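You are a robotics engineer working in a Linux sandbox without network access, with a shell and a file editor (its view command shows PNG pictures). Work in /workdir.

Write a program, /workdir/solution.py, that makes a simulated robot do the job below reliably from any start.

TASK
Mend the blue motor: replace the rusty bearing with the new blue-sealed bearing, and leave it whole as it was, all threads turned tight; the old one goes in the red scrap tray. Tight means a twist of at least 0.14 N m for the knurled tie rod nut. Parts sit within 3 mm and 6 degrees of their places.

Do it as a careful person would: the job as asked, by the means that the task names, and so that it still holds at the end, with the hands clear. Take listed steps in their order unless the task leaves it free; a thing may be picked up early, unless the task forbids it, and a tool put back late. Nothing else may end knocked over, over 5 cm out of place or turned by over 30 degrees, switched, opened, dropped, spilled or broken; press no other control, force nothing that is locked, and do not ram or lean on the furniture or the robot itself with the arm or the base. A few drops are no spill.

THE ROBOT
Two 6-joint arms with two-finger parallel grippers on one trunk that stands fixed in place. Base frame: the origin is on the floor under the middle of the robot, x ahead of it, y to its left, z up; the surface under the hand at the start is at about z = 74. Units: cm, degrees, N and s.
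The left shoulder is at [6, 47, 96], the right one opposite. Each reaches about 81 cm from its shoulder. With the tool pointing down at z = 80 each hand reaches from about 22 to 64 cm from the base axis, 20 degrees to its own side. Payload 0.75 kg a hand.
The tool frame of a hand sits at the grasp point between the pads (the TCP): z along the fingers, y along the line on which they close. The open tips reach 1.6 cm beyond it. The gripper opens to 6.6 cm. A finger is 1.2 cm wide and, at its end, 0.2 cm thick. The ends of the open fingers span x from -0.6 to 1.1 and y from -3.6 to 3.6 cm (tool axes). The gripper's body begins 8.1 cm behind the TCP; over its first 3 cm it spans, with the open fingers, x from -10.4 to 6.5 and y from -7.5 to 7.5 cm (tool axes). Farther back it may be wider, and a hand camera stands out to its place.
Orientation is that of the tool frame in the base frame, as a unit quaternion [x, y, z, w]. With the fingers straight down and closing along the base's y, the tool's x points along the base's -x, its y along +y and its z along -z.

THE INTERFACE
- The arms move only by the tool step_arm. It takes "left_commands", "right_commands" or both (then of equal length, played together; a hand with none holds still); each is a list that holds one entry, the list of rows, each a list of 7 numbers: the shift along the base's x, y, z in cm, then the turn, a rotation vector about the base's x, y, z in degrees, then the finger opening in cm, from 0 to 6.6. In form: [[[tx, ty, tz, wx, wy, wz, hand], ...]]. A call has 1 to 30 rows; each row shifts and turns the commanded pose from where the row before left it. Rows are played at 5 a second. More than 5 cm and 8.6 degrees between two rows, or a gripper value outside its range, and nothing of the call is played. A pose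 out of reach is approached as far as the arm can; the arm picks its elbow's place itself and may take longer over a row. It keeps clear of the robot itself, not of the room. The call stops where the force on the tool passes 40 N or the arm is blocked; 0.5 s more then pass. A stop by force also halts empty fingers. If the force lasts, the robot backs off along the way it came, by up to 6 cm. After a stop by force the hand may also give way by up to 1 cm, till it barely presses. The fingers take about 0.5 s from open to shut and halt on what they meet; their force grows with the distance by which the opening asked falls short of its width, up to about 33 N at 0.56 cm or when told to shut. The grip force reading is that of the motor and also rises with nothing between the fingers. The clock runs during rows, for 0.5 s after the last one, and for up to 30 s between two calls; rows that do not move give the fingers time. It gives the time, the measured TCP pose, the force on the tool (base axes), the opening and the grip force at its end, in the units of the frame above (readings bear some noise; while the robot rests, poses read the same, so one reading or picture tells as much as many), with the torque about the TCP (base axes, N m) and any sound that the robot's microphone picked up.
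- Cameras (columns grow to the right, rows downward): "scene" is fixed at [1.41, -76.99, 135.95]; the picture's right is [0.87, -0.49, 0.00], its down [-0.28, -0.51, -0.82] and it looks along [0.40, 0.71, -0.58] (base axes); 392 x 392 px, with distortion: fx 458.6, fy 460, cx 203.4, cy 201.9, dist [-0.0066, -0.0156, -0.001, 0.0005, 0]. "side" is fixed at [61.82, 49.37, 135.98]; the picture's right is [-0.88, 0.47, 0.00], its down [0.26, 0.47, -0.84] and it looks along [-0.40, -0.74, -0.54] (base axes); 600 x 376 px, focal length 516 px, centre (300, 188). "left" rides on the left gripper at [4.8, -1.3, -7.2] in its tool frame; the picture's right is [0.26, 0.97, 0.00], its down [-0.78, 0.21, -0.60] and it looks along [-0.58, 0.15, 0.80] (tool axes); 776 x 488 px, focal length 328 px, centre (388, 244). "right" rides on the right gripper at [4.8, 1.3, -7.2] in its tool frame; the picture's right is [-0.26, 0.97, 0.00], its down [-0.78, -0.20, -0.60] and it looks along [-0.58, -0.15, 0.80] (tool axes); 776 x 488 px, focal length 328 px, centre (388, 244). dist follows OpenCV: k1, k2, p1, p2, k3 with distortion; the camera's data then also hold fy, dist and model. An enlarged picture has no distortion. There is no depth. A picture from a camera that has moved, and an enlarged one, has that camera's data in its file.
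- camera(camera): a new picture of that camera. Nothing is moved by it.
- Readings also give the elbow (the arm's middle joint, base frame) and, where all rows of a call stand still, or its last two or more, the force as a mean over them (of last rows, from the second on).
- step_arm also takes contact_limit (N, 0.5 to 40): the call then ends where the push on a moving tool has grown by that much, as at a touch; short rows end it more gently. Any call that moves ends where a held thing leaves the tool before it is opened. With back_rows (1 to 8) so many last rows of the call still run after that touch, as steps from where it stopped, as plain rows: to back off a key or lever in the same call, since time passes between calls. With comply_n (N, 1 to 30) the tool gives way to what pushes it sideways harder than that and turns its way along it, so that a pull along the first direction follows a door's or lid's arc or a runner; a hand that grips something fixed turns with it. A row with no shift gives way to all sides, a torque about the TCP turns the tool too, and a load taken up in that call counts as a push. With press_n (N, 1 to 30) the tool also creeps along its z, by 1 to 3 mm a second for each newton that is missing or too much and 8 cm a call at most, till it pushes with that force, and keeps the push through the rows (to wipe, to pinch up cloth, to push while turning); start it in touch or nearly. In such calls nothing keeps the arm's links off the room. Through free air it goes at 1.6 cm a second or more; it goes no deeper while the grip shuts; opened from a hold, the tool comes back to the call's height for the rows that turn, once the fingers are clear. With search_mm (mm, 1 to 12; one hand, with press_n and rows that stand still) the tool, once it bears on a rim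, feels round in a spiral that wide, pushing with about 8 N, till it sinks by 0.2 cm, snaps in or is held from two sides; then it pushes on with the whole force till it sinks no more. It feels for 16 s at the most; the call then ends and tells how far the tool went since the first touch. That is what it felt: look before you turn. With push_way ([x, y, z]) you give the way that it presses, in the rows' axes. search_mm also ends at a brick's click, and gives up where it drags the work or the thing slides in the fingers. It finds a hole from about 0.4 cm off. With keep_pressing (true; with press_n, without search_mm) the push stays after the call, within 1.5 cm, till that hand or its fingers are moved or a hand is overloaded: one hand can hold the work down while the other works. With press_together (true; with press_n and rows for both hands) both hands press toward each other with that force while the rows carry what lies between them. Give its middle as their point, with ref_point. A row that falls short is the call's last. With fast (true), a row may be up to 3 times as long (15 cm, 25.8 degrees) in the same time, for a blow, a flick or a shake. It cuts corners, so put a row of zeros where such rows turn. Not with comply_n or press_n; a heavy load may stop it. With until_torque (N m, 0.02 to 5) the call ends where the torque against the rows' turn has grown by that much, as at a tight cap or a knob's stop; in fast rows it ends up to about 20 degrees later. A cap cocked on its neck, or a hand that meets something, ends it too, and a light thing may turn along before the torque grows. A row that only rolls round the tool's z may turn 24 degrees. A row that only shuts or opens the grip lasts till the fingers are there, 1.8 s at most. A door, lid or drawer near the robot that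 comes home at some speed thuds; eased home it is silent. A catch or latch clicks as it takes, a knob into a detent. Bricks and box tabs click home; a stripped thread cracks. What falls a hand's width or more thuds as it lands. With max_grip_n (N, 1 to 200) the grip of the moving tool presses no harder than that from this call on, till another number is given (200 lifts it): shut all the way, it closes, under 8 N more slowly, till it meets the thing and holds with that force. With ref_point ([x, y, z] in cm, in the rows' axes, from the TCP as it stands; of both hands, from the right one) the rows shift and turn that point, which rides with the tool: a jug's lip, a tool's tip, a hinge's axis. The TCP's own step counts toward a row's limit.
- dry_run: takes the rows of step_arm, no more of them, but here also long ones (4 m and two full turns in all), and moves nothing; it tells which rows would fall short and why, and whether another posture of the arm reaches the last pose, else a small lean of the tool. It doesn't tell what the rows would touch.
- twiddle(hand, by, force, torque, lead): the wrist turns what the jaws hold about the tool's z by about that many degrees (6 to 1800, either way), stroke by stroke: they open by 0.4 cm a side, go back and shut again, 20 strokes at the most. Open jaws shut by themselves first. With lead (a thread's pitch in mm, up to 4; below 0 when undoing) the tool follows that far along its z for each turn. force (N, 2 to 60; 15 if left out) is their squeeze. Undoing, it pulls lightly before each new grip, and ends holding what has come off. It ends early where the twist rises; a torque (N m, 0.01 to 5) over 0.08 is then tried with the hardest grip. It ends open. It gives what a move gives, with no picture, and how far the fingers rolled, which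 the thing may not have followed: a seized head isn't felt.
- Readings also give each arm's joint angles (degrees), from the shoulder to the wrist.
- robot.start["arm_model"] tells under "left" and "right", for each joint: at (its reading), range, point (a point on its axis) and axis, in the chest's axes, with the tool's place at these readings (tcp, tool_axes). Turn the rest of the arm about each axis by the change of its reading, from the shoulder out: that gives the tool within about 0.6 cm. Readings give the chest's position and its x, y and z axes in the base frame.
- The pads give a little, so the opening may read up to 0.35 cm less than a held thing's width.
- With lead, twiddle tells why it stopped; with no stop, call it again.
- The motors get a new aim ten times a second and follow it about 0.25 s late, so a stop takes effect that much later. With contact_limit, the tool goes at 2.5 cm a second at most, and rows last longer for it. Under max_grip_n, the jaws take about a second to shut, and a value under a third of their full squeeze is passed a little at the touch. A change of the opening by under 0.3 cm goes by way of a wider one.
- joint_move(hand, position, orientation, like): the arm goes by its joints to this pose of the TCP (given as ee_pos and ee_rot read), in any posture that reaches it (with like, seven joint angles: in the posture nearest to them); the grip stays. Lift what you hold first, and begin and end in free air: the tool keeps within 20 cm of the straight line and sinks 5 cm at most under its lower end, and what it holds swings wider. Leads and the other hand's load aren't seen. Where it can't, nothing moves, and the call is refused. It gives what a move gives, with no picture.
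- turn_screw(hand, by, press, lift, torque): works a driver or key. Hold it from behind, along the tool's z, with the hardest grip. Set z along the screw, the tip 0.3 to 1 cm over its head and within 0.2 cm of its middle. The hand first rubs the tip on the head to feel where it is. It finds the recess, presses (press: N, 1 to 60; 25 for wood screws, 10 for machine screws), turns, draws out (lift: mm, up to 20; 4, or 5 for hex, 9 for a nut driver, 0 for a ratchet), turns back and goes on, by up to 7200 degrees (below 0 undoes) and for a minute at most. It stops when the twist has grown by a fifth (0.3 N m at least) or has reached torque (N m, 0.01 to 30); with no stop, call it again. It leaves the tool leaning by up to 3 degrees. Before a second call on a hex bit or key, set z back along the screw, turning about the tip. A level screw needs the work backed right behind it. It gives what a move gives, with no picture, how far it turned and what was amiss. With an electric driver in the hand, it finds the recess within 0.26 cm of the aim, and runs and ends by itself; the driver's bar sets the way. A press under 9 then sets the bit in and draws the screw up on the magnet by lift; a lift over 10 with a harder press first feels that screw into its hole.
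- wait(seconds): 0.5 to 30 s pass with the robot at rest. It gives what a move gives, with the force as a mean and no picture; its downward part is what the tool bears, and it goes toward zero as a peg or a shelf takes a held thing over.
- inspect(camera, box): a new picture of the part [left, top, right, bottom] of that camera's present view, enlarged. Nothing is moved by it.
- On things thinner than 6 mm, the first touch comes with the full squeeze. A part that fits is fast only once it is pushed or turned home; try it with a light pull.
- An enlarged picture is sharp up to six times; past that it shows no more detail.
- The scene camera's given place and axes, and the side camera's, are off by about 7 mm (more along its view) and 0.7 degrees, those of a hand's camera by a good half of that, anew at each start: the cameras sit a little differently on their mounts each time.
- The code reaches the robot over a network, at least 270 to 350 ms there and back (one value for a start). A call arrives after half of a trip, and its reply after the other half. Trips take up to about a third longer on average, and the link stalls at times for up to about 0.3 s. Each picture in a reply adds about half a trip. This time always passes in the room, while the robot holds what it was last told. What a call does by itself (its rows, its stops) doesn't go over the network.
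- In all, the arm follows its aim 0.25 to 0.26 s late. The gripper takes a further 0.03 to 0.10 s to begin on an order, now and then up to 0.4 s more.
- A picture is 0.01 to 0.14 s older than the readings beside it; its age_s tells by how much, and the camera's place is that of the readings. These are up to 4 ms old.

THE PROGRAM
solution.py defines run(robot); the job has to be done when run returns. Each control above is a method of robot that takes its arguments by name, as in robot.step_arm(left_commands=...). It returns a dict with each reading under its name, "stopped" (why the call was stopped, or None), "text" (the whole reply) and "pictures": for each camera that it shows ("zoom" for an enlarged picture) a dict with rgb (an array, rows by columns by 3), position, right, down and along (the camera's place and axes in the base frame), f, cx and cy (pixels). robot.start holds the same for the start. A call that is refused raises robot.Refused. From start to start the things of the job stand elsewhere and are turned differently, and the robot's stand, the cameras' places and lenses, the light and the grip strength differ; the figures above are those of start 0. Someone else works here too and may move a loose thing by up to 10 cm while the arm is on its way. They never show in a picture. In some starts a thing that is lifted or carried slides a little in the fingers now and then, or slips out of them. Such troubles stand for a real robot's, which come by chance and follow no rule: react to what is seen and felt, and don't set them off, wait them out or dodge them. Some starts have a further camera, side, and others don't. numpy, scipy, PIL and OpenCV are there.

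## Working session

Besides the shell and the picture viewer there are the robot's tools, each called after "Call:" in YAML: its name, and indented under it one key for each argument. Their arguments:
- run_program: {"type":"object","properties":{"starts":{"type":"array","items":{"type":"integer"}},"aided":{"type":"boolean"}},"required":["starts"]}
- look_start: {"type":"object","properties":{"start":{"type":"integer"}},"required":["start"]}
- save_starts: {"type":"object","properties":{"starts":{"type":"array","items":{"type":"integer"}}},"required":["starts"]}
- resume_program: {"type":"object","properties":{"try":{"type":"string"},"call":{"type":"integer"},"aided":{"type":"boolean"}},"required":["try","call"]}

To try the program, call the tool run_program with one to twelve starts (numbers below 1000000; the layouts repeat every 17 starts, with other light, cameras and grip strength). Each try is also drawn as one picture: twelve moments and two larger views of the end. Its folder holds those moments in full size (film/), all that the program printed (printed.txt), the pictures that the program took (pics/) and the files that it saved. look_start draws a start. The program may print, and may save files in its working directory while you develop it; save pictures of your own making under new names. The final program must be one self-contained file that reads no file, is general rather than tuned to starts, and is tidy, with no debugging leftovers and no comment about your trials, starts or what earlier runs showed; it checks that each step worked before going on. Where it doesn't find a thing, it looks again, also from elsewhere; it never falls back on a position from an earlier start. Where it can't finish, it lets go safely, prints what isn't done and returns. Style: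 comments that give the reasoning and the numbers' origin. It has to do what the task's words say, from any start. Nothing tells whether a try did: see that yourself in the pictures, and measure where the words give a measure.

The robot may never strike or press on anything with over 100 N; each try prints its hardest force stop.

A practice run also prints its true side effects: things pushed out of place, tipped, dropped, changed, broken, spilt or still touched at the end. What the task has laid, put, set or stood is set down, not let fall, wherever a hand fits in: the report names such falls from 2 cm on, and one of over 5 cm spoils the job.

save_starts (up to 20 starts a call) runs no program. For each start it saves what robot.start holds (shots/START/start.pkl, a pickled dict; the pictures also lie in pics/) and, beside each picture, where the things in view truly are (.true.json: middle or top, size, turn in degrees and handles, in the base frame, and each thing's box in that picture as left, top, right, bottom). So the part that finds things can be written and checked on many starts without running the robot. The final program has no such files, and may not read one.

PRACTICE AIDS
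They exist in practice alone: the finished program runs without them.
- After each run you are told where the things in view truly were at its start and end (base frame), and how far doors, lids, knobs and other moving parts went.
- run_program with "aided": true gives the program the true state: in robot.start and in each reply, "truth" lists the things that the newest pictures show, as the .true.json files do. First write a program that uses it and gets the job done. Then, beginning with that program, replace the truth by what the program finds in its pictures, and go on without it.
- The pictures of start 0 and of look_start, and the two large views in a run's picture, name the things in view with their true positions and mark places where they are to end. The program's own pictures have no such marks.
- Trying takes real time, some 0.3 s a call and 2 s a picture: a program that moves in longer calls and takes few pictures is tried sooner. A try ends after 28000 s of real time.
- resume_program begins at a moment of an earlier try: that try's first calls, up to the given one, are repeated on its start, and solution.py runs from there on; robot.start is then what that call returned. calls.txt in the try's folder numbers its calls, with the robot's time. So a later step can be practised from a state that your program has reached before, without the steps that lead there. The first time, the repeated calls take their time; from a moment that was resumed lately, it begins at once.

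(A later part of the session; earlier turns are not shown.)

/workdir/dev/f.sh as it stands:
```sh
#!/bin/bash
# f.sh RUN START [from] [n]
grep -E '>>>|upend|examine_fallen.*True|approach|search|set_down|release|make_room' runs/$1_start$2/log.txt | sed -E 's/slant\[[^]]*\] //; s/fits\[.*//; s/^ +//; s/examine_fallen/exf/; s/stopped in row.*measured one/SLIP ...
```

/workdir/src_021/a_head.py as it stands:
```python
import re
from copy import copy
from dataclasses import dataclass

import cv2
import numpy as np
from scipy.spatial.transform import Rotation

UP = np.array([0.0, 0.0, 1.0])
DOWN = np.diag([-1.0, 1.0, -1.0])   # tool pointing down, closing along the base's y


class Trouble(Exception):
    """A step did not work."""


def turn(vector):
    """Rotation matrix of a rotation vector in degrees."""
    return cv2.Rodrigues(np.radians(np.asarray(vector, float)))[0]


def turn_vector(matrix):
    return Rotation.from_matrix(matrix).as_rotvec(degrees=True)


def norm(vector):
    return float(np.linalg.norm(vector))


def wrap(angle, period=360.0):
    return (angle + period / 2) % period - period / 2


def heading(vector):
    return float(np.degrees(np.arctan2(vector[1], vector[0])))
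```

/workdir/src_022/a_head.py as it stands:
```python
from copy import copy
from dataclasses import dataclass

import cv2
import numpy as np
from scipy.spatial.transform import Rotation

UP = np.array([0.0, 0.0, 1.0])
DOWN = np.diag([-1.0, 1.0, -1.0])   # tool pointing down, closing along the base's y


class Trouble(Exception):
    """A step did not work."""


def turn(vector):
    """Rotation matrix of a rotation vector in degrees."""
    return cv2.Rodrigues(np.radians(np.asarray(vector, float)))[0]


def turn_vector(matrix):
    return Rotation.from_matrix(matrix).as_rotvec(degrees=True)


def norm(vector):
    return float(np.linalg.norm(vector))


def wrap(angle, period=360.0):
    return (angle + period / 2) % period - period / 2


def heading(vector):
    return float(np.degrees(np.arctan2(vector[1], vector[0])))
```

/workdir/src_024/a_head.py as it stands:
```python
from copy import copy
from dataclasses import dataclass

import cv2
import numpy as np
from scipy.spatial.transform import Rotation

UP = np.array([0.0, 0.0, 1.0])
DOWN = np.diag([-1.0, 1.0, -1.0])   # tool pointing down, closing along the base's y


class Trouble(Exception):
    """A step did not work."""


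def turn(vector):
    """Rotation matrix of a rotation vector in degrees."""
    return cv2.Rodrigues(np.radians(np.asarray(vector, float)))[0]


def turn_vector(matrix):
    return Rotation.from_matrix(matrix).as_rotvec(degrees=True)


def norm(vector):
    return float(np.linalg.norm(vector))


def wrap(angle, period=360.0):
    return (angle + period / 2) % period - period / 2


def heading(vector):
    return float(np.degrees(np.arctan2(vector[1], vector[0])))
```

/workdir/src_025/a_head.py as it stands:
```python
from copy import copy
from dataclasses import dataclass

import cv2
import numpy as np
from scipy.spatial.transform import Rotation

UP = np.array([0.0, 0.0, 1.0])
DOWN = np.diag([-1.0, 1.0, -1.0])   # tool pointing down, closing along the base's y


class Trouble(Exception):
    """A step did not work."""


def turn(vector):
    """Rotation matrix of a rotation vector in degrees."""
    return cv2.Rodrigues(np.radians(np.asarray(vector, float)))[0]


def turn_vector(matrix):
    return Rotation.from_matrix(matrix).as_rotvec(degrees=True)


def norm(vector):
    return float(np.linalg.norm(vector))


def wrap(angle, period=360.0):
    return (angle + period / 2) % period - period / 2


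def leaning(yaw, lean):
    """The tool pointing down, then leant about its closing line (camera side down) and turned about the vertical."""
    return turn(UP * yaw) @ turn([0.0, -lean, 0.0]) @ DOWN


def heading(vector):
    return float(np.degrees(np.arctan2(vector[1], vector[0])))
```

Call:
run_program:
  starts: [136,141,143,144,145,146,147,148]
  aided: true

```text
start 136: the program ran to its end; ended at 1454 s after 864 calls; force stops 0; side effects: none; picture: runs/033_start136/film.png
truly, at the start (base frame, cm): blue-sealed bearing middle [46.6, -11.9, 74.5], turned -38.0 degrees; end shield middle [37.0, 0.0, 85.0], turned -90.0 degrees; cream fan middle [37.0, 0.0, 88.3], turned -90.0 degrees; blue fan cowl middle [37.0, 0.0, 87.5], turned -90.0 degrees; scrap top [32.5, -24.1, 74.4], turned 73.0 degrees; red scrap tray middle [32.5, -24.1, 75.5], turned 73.0 degrees; leaflet middle [64.3, -22.3, 87.3], turned -95.0 degrees
truly, at the end (base frame, cm): blue-sealed bearing middle [46.6, -11.9, 74.5], turned -38.0 degrees; end shield middle [37.0, 0.0, 85.0], turned -90.0 degrees; knurled tie rod nut middle [37.0, 4.5, 85.6], turned -90.0 degrees; knurled tie rod nut middle [37.0, -4.5, 85.6], turned -90.0 degrees; cream fan middle [37.0, 0.0, 88.3], turned -90.0 degrees; blue fan cowl middle [72.4, 2.0, 80.2], turned 116.0 degrees; scrap top [32.5, -24.1, 74.4], turned 73.0 degrees; red scrap tray middle [32.5, -24.1, 75.5], turned 73.0 degrees; leaflet middle [64.3, -22.3, 87.3], turned -95.0 degrees
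Trying to remove the cowl: the cowl is nowhere to be seen
Trying to remove the cowl: the cowl is nowhere to be seen
Trying to remove the cowl: the cowl is nowhere to be seen
Trying to remove the cowl: the cowl is nowhere to be seen
Trying to remove the cowl: the cowl is nowhere to be seen
Trying to remove the cowl: the cowl is nowhere to be seen
Giving up: can't remove the cowl
Not done: remove the cowl, remove the fan, remove the nut, remove the nut, remove the end shield, scrap the rusty bearing, fit the new bearing, fit the end shield, fit the nut, fit the nut, fit the fan, fit the cowl, remove the cowl.

start 141: the program ran to its end; ended at 597 s after 305 calls; force stops 0; side effects: none; picture: runs/033_start141/film.png
truly, at the start (base frame, cm): blue-sealed bearing middle [30.8, -3.1, 74.5], turned 103.0 degrees; knurled tie rod nut middle [37.0, 14.5, 85.6], turned -90.0 degrees; knurled tie rod nut middle [37.0, 5.5, 85.6], turned -90.0 degrees; cream fan middle [37.0, 10.0, 88.3], turned -90.0 degrees; blue fan cowl middle [37.0, 10.0, 87.5], turned -90.0 degrees; scrap top [33.7, -24.9, 74.4], turned -69.0 degrees; red scrap tray middle [33.7, -24.9, 75.5], turned -69.0 degrees
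truly, at the end (base frame, cm): blue-sealed bearing middle [30.8, -3.1, 74.5], turned 103.0 degrees; end shield middle [37.0, 10.0, 85.0], turned -90.0 degrees; knurled tie rod nut middle [37.0, 14.5, 85.6], turned -90.0 degrees; knurled tie rod nut middle [37.0, 5.5, 85.6], turned -90.0 degrees; cream fan middle [24.0, 39.0, 75.3], turned -37.0 degrees; blue fan cowl middle [46.8, 25.6, 77.9], turned -1.0 degrees; scrap top [33.7, -24.9, 74.4], turned -69.0 degrees; red scrap tray middle [33.7, -24.9, 75.5], turned -69.0 degrees
Trying to remove the fan: the fingers shut to 0.0 cm, not on the fan
Giving up: no hand gets at the fan
Not done: remove the nut, remove the nut, remove the end shield, scrap the rusty bearing, fit the new bearing, fit the end shield, fit the nut, fit the nut, fit the fan, fit the cowl, remove the cowl, remove the fan.

start 143: the program ran to its end; ended at 2113 s after 1174 calls; force stops 0; side effects: none; picture: runs/033_start143/film.png
truly, at the start (base frame, cm): blue-sealed bearing middle [44.3, -5.1, 74.5], turned 143.0 degrees; end shield middle [37.0, 10.0, 85.0], turned -90.0 degrees; knurled tie rod nut middle [37.0, 14.5, 85.6], turned -90.0 degrees; knurled tie rod nut middle [37.0, 5.5, 85.6], turned -90.0 degrees; cream fan middle [37.0, 10.0, 88.3], turned -90.0 degrees; blue fan cowl middle [37.0, 10.0, 87.5], turned -90.0 degrees; scrap top [39.4, -21.9, 74.4], turned -124.0 degrees; red scrap tray middle [39.4, -21.9, 75.5], turned -124.0 degrees; leaflet middle [62.5, -17.4, 87.3], turned -98.0 degrees
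truly, at the end (base frame, cm): blue-sealed bearing middle [44.3, -5.1, 74.5], turned 143.0 degrees; end shield middle [37.0, 10.0, 85.0], turned -90.0 degrees; knurled tie rod nut middle [37.0, 14.5, 85.6], turned -90.0 degrees; knurled tie rod nut middle [37.0, 5.5, 85.6], turned -90.0 degrees; cream fan middle [40.6, 24.3, 77.8], turned -107.0 degrees; blue fan cowl middle [48.2, 27.1, 77.9], turned 12.0 degrees; scrap top [39.4, -21.9, 74.4], turned -124.0 degrees; red scrap tray middle [39.4, -21.9, 75.5], turned -124.0 degrees; leaflet middle [62.5, -17.4, 87.3], turned -98.0 degrees
Trying to remove the cowl: the cowl can't be stood up
Trying to remove the fan: the fan is nowhere to be seen
Trying to remove the fan: the fan is nowhere to be seen
Trying to remove the fan: the fan is nowhere to be seen
Trying to remove the fan: the fan is nowhere to be seen
Trying to remove the fan: the fan is nowhere to be seen
Trying to remove the fan: the fan is nowhere to be seen
Giving up: can't remove the fan
Not done: remove the nut, remove the nut, remove the end shield, scrap the rusty bearing, fit the new bearing, fit the end shield, fit the nut, fit the nut, fit the fan, fit the cowl, remove the cowl, remove the fan, remove the fan.

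start 144: the program ran to its end; ended at 552 s after 300 calls; force stops 0; side effects: none; picture: runs/033_start144/film.png
truly, at the start (base frame, cm): blue-sealed bearing middle [24.7, 2.3, 74.5], turned 5.0 degrees; end shield middle [37.0, 10.0, 85.0], turned -90.0 degrees; knurled tie rod nut middle [37.0, 14.5, 85.6], turned -90.0 degrees; knurled tie rod nut middle [37.0, 5.5, 85.6], turned -90.0 degrees; cream fan middle [37.0, 10.0, 88.3], turned -90.0 degrees; blue fan cowl middle [37.0, 10.0, 87.5], turned -90.0 degrees; scrap top [33.6, -11.6, 74.4], turned 55.0 degrees; red scrap tray middle [33.6, -11.6, 75.5], turned 55.0 degrees; leaflet middle [62.5, -22.9, 87.3], turned -101.0 degrees
truly, at the end (base frame, cm): blue-sealed bearing middle [24.7, 2.3, 74.5], turned 5.0 degrees; end shield middle [37.0, 10.0, 85.0], turned -90.0 degrees; knurled tie rod nut middle [37.0, 14.5, 85.6], turned -90.0 degrees; knurled tie rod nut middle [37.0, 5.5, 85.6], turned -90.0 degrees; cream fan middle [37.0, 22.1, 75.8], turned -113.0 degrees; blue fan cowl middle [47.0, 26.3, 77.9], turned 117.0 degrees; scrap top [33.6, -11.6, 74.4], turned 55.0 degrees; red scrap tray middle [33.6, -11.6, 75.5], turned 55.0 degrees; leaflet middle [62.5, -22.9, 87.3], turned -101.0 degrees
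Giving up: the fan could not be taken
Not done: remove the nut, remove the nut, remove the end shield, scrap the rusty bearing, fit the new bearing, fit the end shield, fit the nut, fit the nut, fit the fan, fit the cowl, remove the cowl, remove the fan.

start 145: the program ran to its end; ended at 1133 s after 517 calls; force stops 0; side effects: none; picture: runs/033_start145/film.png
truly, at the start (base frame, cm): blue-sealed bearing middle [43.5, -6.8, 74.5], turned 105.0 degrees; cream fan middle [47.0, 10.0, 88.3], turned -90.0 degrees; blue fan cowl middle [47.0, 10.0, 87.5], turned -90.0 degrees; scrap top [31.6, -17.0, 74.4], turned -102.0 degrees; red scrap tray middle [31.6, -17.0, 75.5], turned -102.0 degrees; red bus ring middle [35.0, 96.0, 76.8], turned -90.0 degrees; blue bus ring middle [51.0, 96.0, 76.8], turned -90.0 degrees
truly, at the end (base frame, cm): blue-sealed bearing middle [43.5, -6.8, 74.5], turned 105.0 degrees; end shield middle [47.0, 10.0, 85.0], turned -90.0 degrees; cream fan middle [47.0, 10.0, 88.3], turned -90.0 degrees; blue fan cowl middle [26.0, 46.9, 80.2], turned 178.0 degrees; scrap top [31.6, -17.0, 74.4], turned -102.0 degrees; red scrap tray middle [31.6, -17.0, 75.5], turned -102.0 degrees
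Trying to remove the cowl: the cowl can't be stood up
Trying to remove the cowl: the cowl can't be stood up
Trying to remove the cowl: the cowl can't be stood up
Trying to remove the cowl: the cowl can't be stood up
Trying to remove the cowl: the cowl can't be stood up
Trying to remove the cowl: the cowl can't be stood up
Giving up: can't remove the cowl
Not done: remove the cowl, remove the fan, remove the nut, remove the nut, remove the end shield, scrap the rusty bearing, fit the new bearing, fit the end shield, fit the nut, fit the nut, fit the fan, fit the cowl, remove the cowl.

start 146: the program ran to its end; ended at 1815 s after 1100 calls; force stops 0; side effects: none; picture: runs/033_start146/film.png
truly, at the start (base frame, cm): blue-sealed bearing middle [29.2, 12.2, 74.5], turned -115.0 degrees; knurled tie rod nut middle [42.0, 0.5, 85.6], turned -90.0 degrees; cream fan middle [42.0, 5.0, 88.3], turned -90.0 degrees; blue fan cowl middle [42.0, 5.0, 87.5], turned -90.0 degrees; scrap top [36.8, -26.5, 74.4], turned -123.0 degrees; red scrap tray middle [36.8, -26.5, 75.5], turned -123.0 degrees
truly, at the end (base frame, cm): blue-sealed bearing middle [29.2, 12.2, 74.5], turned -115.0 degrees; end shield middle [42.0, 5.0, 85.0], turned -90.0 degrees; knurled tie rod nut middle [42.0, 9.5, 85.6], turned -90.0 degrees; knurled tie rod nut middle [42.0, 0.5, 85.6], turned -90.0 degrees; cream fan middle [44.4, 16.5, 77.9], turned 57.0 degrees; blue fan cowl middle [48.0, 23.6, 77.9], turned 45.0 degrees; scrap top [36.8, -26.5, 74.4], turned -123.0 degrees; red scrap tray middle [36.8, -26.5, 75.5], turned -123.0 degrees
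Trying to remove the fan: the fan is nowhere to be seen
Trying to remove the fan: the fan is nowhere to be seen
Trying to remove the fan: the fan is nowhere to be seen
Trying to remove the fan: the fan is nowhere to be seen
Trying to remove the fan: the fan is nowhere to be seen
Trying to remove the fan: the fan is nowhere to be seen
Giving up: can't remove the fan
Not done: remove the fan, remove the nut, remove the nut, remove the end shield, scrap the rusty bearing, fit the new bearing, fit the end shield, fit the nut, fit the nut, fit the fan, fit the cowl, remove the cowl, remove the fan.

start 147: the program ran to its end; ended at 666 s after 354 calls; force stops 0; side effects: none; picture: runs/033_start147/film.png
truly, at the start (base frame, cm): blue-sealed bearing middle [25.2, 0.2, 74.5], turned -40.0 degrees; end shield middle [42.0, 10.0, 85.0], turned -90.0 degrees; knurled tie rod nut middle [42.0, 14.5, 85.6], turned -90.0 degrees; cream fan middle [42.0, 10.0, 88.3], turned -90.0 degrees; blue fan cowl middle [42.0, 10.0, 87.5], turned -90.0 degrees; scrap top [34.5, -13.2, 74.4], turned 58.0 degrees; red scrap tray middle [34.5, -13.2, 75.5], turned 58.0 degrees
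truly, at the end (base frame, cm): blue-sealed bearing middle [25.2, 0.2, 74.5], turned -40.0 degrees; end shield middle [42.0, 10.0, 85.0], turned -90.0 degrees; knurled tie rod nut middle [42.0, 14.5, 85.6], turned -90.0 degrees; knurled tie rod nut middle [42.0, 5.5, 85.6], turned -90.0 degrees; cream fan middle [38.0, 27.7, 75.3], turned -166.0 degrees; blue fan cowl middle [52.1, 26.1, 77.9], turned -46.0 degrees; scrap top [34.5, -13.2, 74.4], turned 58.0 degrees; red scrap tray middle [34.5, -13.2, 75.5], turned 58.0 degrees; leaflet middle [64.2, -24.6, 87.3], turned -108.0 degrees
Not done: remove the nut, remove the nut, remove the end shield, scrap the rusty bearing, fit the new bearing, fit the end shield, fit the nut, fit the nut, fit the fan, fit the cowl, remove the cowl, remove the fan.

start 148: the program ran to its end; ended at 165 s after 101 calls; force stops 0; side effects: none; picture: runs/033_start148/film.png
truly, at the start (base frame, cm): blue-sealed bearing middle [57.5, 11.8, 74.5], turned 58.0 degrees; knurled tie rod nut middle [42.0, 0.5, 85.6], turned -90.0 degrees; cream fan middle [42.0, 5.0, 88.3], turned -90.0 degrees; blue fan cowl middle [42.0, 5.0, 87.5], turned -90.0 degrees; scrap top [32.0, -25.2, 74.4], turned -99.0 degrees; red scrap tray middle [32.0, -25.2, 75.5], turned -99.0 degrees
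truly, at the end (base frame, cm): blue-sealed bearing middle [57.5, 11.8, 74.5], turned 58.0 degrees; end shield middle [42.0, 5.0, 85.0], turned -90.0 degrees; knurled tie rod nut middle [42.0, 9.5, 85.6], turned -90.0 degrees; cream fan middle [42.0, 5.0, 88.3], turned -90.0 degrees; blue fan cowl middle [23.6, 41.5, 77.9], turned -22.0 degrees; scrap top [32.0, -25.2, 74.4], turned -99.0 degrees; red scrap tray middle [32.0, -25.2, 75.5], turned -99.0 degrees
Giving up: no hand gets at the cowl
Not done: remove the fan, remove the nut, remove the nut, remove the end shield, scrap the rusty bearing, fit the new bearing, fit the end shield, fit the nut, fit the nut, fit the fan, fit the cowl, remove the cowl.
```

```bash
cd /workdir; for s in 136 141 143 144 145 146 147 148; do echo "== $s"; grep -E '>>>' runs/033_start$s/log.txt | sed -E 's/stopped in row.*measured one/SLIP/' | cut -c1-120 | awk '!s[substr($0,1,45)]++' | grep -v 'withdraw\|Not done'| head -12; done
```

```text
== 136
>>> TOSS cowl ([62.1, 22.7, 80.2], 90)
>>> Trying to remove the cowl: the cowl is nowhere to be seen T[72.4, 2.0, 80.2] y116.0 t90
>>> Giving up: can't remove the cowl T[72.4, 2.0, 80.2] y116.0 t90
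== 141
>>> TOSS cowl ([39.5, 27.3, 77.9], 180)
>>> RECOVERED cowl T[45.7, 26.5, 77.9] y-13.0 t0
>>> TOSS cowl ([32.6, 49.1, 77.9], 179)
>>> RECOVERED cowl T[46.0, 25.9, 77.9] y-3.0 t0
>>> TOSS fan ([31.5, 37.5, 75.3], 180)
>>> Trying to remove the fan: the fingers shut to 0.0 cm, not on the fan T[29.6, 35.9, 75.3] y-175.0 t180
>>> RECOVERED fan T[31.3, 26.9, 75.3] y-76.0 t0
>>> TOSS fan ([24.0, 39.0, 75.3], 0)
>>> Giving up: no hand gets at the fan T[24.0, 39.0, 75.3] y-37.0 t0
== 143
>>> TOSS cowl ([24.7, 39.1, 80.1], 90)
>>> Trying to remove the cowl: the cowl can't be stood up T[23.9, 40.2, 80.2] y-121.0 t90
>>> RECOVERED cowl T[47.3, 26.5, 77.9] y-104.0 t0
>>> TOSS cowl ([37.4, 56.1, 80.2], 90)
>>> RECOVERED cowl T[42.6, 28.7, 77.9] y10.0 t0
>>> TOSS fan ([36.8, 28.3, 75.3], 180)
>>> RECOVERED fan T[32.9, 28.7, 75.3] y154.0 t0
>>> TOSS fan ([40.6, 24.3, 77.8], 127)
>>> Trying to remove the fan: the fan is nowhere to be seen T[40.6, 24.3, 77.8] y-107.0 t127
>>> Giving up: can't remove the fan T[40.6, 24.3, 77.8] y-107.0 t127
== 144
>>> TOSS cowl ([32.1, 70.2, 78.8], 153)
>>> RECOVERED cowl T[42.4, 28.7, 77.9] y71.0 t0
>>> TOSS cowl ([37.3, 27.6, 78.0], 178)
>>> RECOVERED cowl T[41.6, 28.7, 77.9] y120.0 t0
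>>> TOSS fan ([37.0, 22.1, 75.8], 5)
>>> Giving up: the fan could not be taken T[37.0, 22.1, 75.8] y-113.0 t5
== 145
>>> TOSS cowl ([25.8, 47.2, 80.2], 90)
>>> Trying to remove the cowl: the cowl can't be stood up T[26.0, 46.9, 80.2] y178.0 t90
>>> Giving up: can't remove the cowl T[26.0, 46.9, 80.2] y178.0 t90
== 146
>>> TOSS cowl ([23.6, 60.3, 80.2], 90)
>>> RECOVERED cowl T[35.1, 23.1, 77.9] y134.0 t0
>>> TOSS cowl ([56.0, 20.5, 78.0], 174)
>>> RECOVERED cowl T[35.3, 23.2, 77.9] y32.0 t0
>>> TOSS fan ([44.4, 16.5, 77.9], 126)
>>> Trying to remove the fan: the fan is nowhere to be seen T[44.4, 16.5, 77.9] y57.0 t126
>>> Giving up: can't remove the fan T[44.4, 16.5, 77.9] y57.0 t126
== 147
>>> TOSS cowl ([46.6, 44.0, 77.9], 180)
>>> RECOVERED cowl T[31.4, 25.9, 77.9] y180.0 t0
>>> TOSS cowl ([42.0, 39.7, 77.9], 180)
>>> RECOVERED cowl T[31.3, 25.9, 77.9] y-65.0 t0
>>> TOSS fan ([34.1, 62.7, 75.4], 178)
>>> RECOVERED fan T[30.3, 24.8, 75.3] y46.0 t0
>>> TOSS fan ([38.9, 31.8, 75.3], 0)
>>> TOSS fan ([41.2, 32.6, 75.3], 180)
>>> RECOVERED fan T[29.6, 22.8, 75.3] y-134.0 t0
== 148
>>> TOSS cowl ([23.6, 41.5, 77.9], 0)
>>> Giving up: no hand gets at the cowl T[23.6, 41.5, 77.9] y-22.0 t0
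```

```bash
cd /workdir; dev/f.sh 033 145 3 26 | grep -v upend; echo; dev/f.sh 033 143 3 70 | grep -v 'upend\|approach cowl -> False' | head -24; echo; grep -A400 'TOSS fan' runs/033_start144/log.txt | grep -E 'examine |approach|search' | sed -E 's/slant\[[^]]*\] //; s/^ +//' | cut -c1-150 | head -12
```

```text
[30 t62] search [cowl]
[106 t176] exf cowl -> True [26.39 50.92 79.95] y-3.0 t89.9 q0.76 T[26.0, 46.9, 80.2] y178.0 t90 pic52 
[109 t184] exf cowl -> True [25.21 44.59 80.05] y177.8 t90.1 q0.71 T[26.0, 46.9, 80.2] y178.0 t90 pic53 
[109 t184] approach cowl -> False 
[115 t200] exf cowl -> True [26.6  50.67 80.15] y177.0 t89.3 q0.82 T[26.0, 46.9, 80.2] y178.0 t90 pic54 
[115 t200] approach cowl -> False 
[121 t216] search [cowl]
[131 t233] exf cowl -> True [25.96 50.96 79.93] y176.2 t89.5 q0.76 T[26.0, 46.9, 80.2] y178.0 t90 pic59 
[131 t233] approach cowl -> False 
[135 t245] exf cowl -> True [25.24 44.56 80.07] y-1.9 t90.1 q0.71 T[26.0, 46.9, 80.2] y178.0 t90 pic60 
[135 t245] approach cowl -> False 
[141 t260] exf cowl -> True [26.62 50.71 80.16] y-9.3 t89.4 q0.80 T[26.0, 46.9, 80.2] y178.0 t90 pic61 
[141 t260] approach cowl -> False 
[147 t276] search [cowl]
[157 t294] exf cowl -> True [26.   50.95 79.91] y-6.1 t89.7 q0.74 T[26.0, 46.9, 80.2] y178.0 t90 pic66 
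[157 t294] approach cowl -> False 
[161 t305] exf cowl -> True [25.29 44.58 80.03] y178.0 t89.9 q0.74 T[26.0, 46.9, 80.2] y178.0 t90 pic67 
[161 t305] approach cowl -> False 

[30 t62] search [cowl]
[96 t161] exf cowl -> True [25.58 37.04 79.96] y35.4 t90.9 q0.86 T[24.7, 39.0, 80.1] y-147.0 t90 pic48 
[99 t169] exf cowl -> True [22.5  42.01 80.3 ] y35.2 t90.4 q0.84 T[24.7, 39.0, 80.1] y-147.0 t90 pic49 
[104 t180] exf cowl -> True [22.46 42.38 80.29] y34.1 t89.5 q0.78 T[24.7, 39.0, 80.1] y-147.0 t90 pic50 
[107 t186] exf cowl -> True [26.06 37.03 80.28] y34.1 t90.0 q0.83 T[24.7, 39.0, 80.1] y-147.0 t90 pic51 
[112 t197] exf cowl -> True [22.48 41.98 80.25] y-144.8 t90.3 q0.79 T[24.7, 39.0, 80.1] y-147.0 t90 pic52 
[117 t207] exf cowl -> True [22.47 42.37 80.3 ] y-146.0 t90.0 q0.78 T[24.7, 39.0, 80.1] y-147.0 t90 pic53 
[119 t211] exf cowl -> True [26.06 37.04 80.32] y-145.8 t90.6 q0.84 T[24.7, 39.0, 80.1] y-147.0 t90 pic54 
[124 t222] exf cowl -> True [26.09 36.79 80.18] y-144.8 t89.3 q0.78 T[24.7, 39.0, 80.1] y-147.0 t90 pic55 
[126 t226] exf cowl -> True [20.82 39.4  79.94] y100.9 t83.9 q0.74 T[24.5, 39.8, 80.2] y-136.0 t90 pic56 
[131 t237] exf cowl -> True [26.41 38.07 80.42] y-132.9 t88.4 q0.83 T[24.5, 39.8, 80.2] y-134.0 t90 pic57 
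[136 t248] exf cowl -> True [26.37 37.97 80.2 ] y-132.1 t89.3 q0.84 T[24.5, 39.8, 80.2] y-134.0 t90 pic58 
[138 t252] exf cowl -> True [20.64 39.04 80.11] y113.3 t85.7 q0.77 T[24.0, 40.2, 80.2] y-123.0 t90 pic59 
[143 t263] exf cowl -> True [26.11 38.92 80.33] y-119.9 t89.3 q0.86 T[24.0, 40.2, 80.2] y-122.0 t90 pic60 
[148 t273] exf cowl -> True [20.71 41.89 80.29] y59.3 t90.3 q0.84 T[24.0, 40.2, 80.2] y-122.0 t90 pic61 
[153 t284] exf cowl -> True [26.04 39.02 80.38] y59.7 t90.4 q0.78 T[23.9, 40.2, 80.2] y-121.0 t90 pic62 
>>> Trying to remove the cowl: the cowl can't be stood up T[23.9, 40.2, 80.2] y-121.0 t90
[159 t298] exf cowl -> True [20.69 41.87 80.3 ] y59.5 t90.6 q0.86 T[23.9, 40.2, 80.2] y-121.0 t90 pic63 
[164 t310] exf cowl -> True [20.56 42.2  80.32] y60.7 t89.4 q0.84 T[23.9, 40.2, 80.2] y-121.0 t90 pic64 
[166 t314] exf cowl -> True [26.1  38.93 80.36] y59.9 t90.0 q0.81 T[23.9, 40.2, 80.2] y-121.0 t90 pic65 
[171 t325] exf cowl -> True [26.21 38.75 80.19] y60.7 t89.4 q0.82 T[23.9, 40.2, 80.2] y-121.0 t90 pic66 
[173 t329] exf cowl -> True [20.15 41.96 80.29] y-109.3 t90.3 q0.75 T[23.6, 40.9, 80.1] y-111.0 t90 pic67 
[178 t340] exf cowl -> True [19.86 42.25 80.31] y-108.8 t89.8 q0.83 T[23.6, 41.0, 80.1] y-110.0 t90 pic68 
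[180 t344] exf cowl -> True [19.9  42.19 80.26] y-108.8 t89.6 q0.81 T[23.6, 41.0, 80.1] y-110.0 t90 pic69 

[211 t412] search [fan]
[214 t414] examine fan -> False  T[37.0, 22.1, 75.8] y-113.0 t5 pic49 fits[0.13, 0.21, 0.21, 0.21, 0.19, 0.19, 0.2, 0.2]
[215 t414] examine fan -> False  T[37.0, 22.1, 75.8] y-113.0 t5 pic50 fits[0.44, 0.26, 0.42, 0.28, 0.4, 0.28, 0.42, 0.28, 0.27, 0.22, 0.3, 0.28, 0.12,
[219 t421] examine fan -> False  T[37.0, 22.1, 75.8] y-113.0 t5 pic52 fits[0.08, 0.08, 0.07, 0.11, 0.12, 0.15, 0.06, 0.1]
[220 t421] examine fan -> False  T[37.0, 22.1, 75.8] y-113.0 t5 pic53 fits[0.23, 0.24, 0.29, 0.24, 0.28, 0.27, 0.26, 0.23, 0.29, 0.21, 0.31, 0.29, 0.2
[221 t421] examine fan -> True [36.77 21.85 74.63] y22.9 t5.8 q0.94 T[37.0, 22.1, 75.8] y-113.0 t5 pic54 fits[0.86, 0.93, 0.89, 0.93, 0.88, 0.93, 0.85
[225 t433] examine fan -> True [37.02 22.11 74.65] y24.6 t5.2 q0.91 T[37.0, 22.1, 75.8] y-113.0 t5 pic55 fits[0.82, 0.89, 0.83, 0.9, 0.84, 0.91, 0.82,
[227 t436] examine fan -> False  T[37.0, 22.1, 75.8] y-113.0 t5 pic56 fits[0.81]
[227 t436] approach fan -> False 
[231 t442] examine fan -> False  T[37.0, 22.1, 75.8] y-113.0 t5 pic57 fits[0.8]
[231 t442] search [fan]
[235 t447] examine fan -> False  T[37.0, 22.1, 75.8] y-113.0 t5 pic59 fits[0.14, 0.24, 0.22, 0.24, 0.25, 0.25, 0.25, 0.21]
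```

```bash
cd /workdir && ls && wc -l src/*.py && cat dev/mode.txt && cat src/a_head.py
```

```text
dev
pics
runs
shots
solution.py
src
src_021
src_022
src_024
src_025
src_028
src_029
src_030
src_031a
start0
   57 src/a_head.py
  181 src/b_arm.py
  128 src/c_view.py
  151 src/d_fit.py
  246 src/e_shapes.py
  115 src/f_hand.py
  117 src/g_bench.py
  781 src/h_job.py
 1776 total
flip1 cowl fan
"""Mend the blue motor: replace its rusty bearing with the new one.

The cowl, the fan, the two knurled nuts and the end shield come off and are set on the table. The rusty bearing is
set down in the scrap tray; the new one and the other parts go on in reverse order, and the nuts are tightened.

The arms' readings are off by millimetres and degrees, which is more than the parts' play. So each part is measured
with the camera of the hand that takes it, by fitting a model of its edges to an enlarged picture, and that same
hand brings it back to where it found it: the errors at taking and at putting back then cancel.

Every step is checked by the fingers' opening, by a picture or by the twist. A step that fails is begun anew, with
a search for the part if it has fallen or been moved.

Units are cm, degrees, N and N m, in the base frame. The parts' sizes are measured from enlarged pictures of them;
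the robot's figures come from its description unless a comment names another source.
"""
from copy import copy
from dataclasses import dataclass
from itertools import product

import cv2
import numpy as np
from scipy.spatial.transform import Rotation

UP = np.array([0.0, 0.0, 1.0])
DOWN = np.diag([-1.0, 1.0, -1.0])   # tool pointing down, closing along the base's y


class Trouble(Exception):
    """A step did not work."""


def turn(vector):
    """Rotation matrix of a rotation vector in degrees."""
    return cv2.Rodrigues(np.radians(np.asarray(vector, float)))[0]


def turn_vector(matrix):
    return Rotation.from_matrix(matrix).as_rotvec(degrees=True)


def norm(vector):
    return float(np.linalg.norm(vector))


def wrap(angle, period=360.0):
    """The angle nearest to zero that differs from this one by whole periods."""
    return (angle + period / 2) % period - period / 2


def leaning(yaw, lean):
    """The tool pointing down, then leant about its closing line (camera side down) and turned about the vertical."""
    return turn(UP * yaw) @ turn([0.0, -lean, 0.0]) @ DOWN


def heading(vector):
    """The angle of a vector's first two components, anticlockwise from x."""
    return float(np.degrees(np.arctan2(vector[1], vector[0])))
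```

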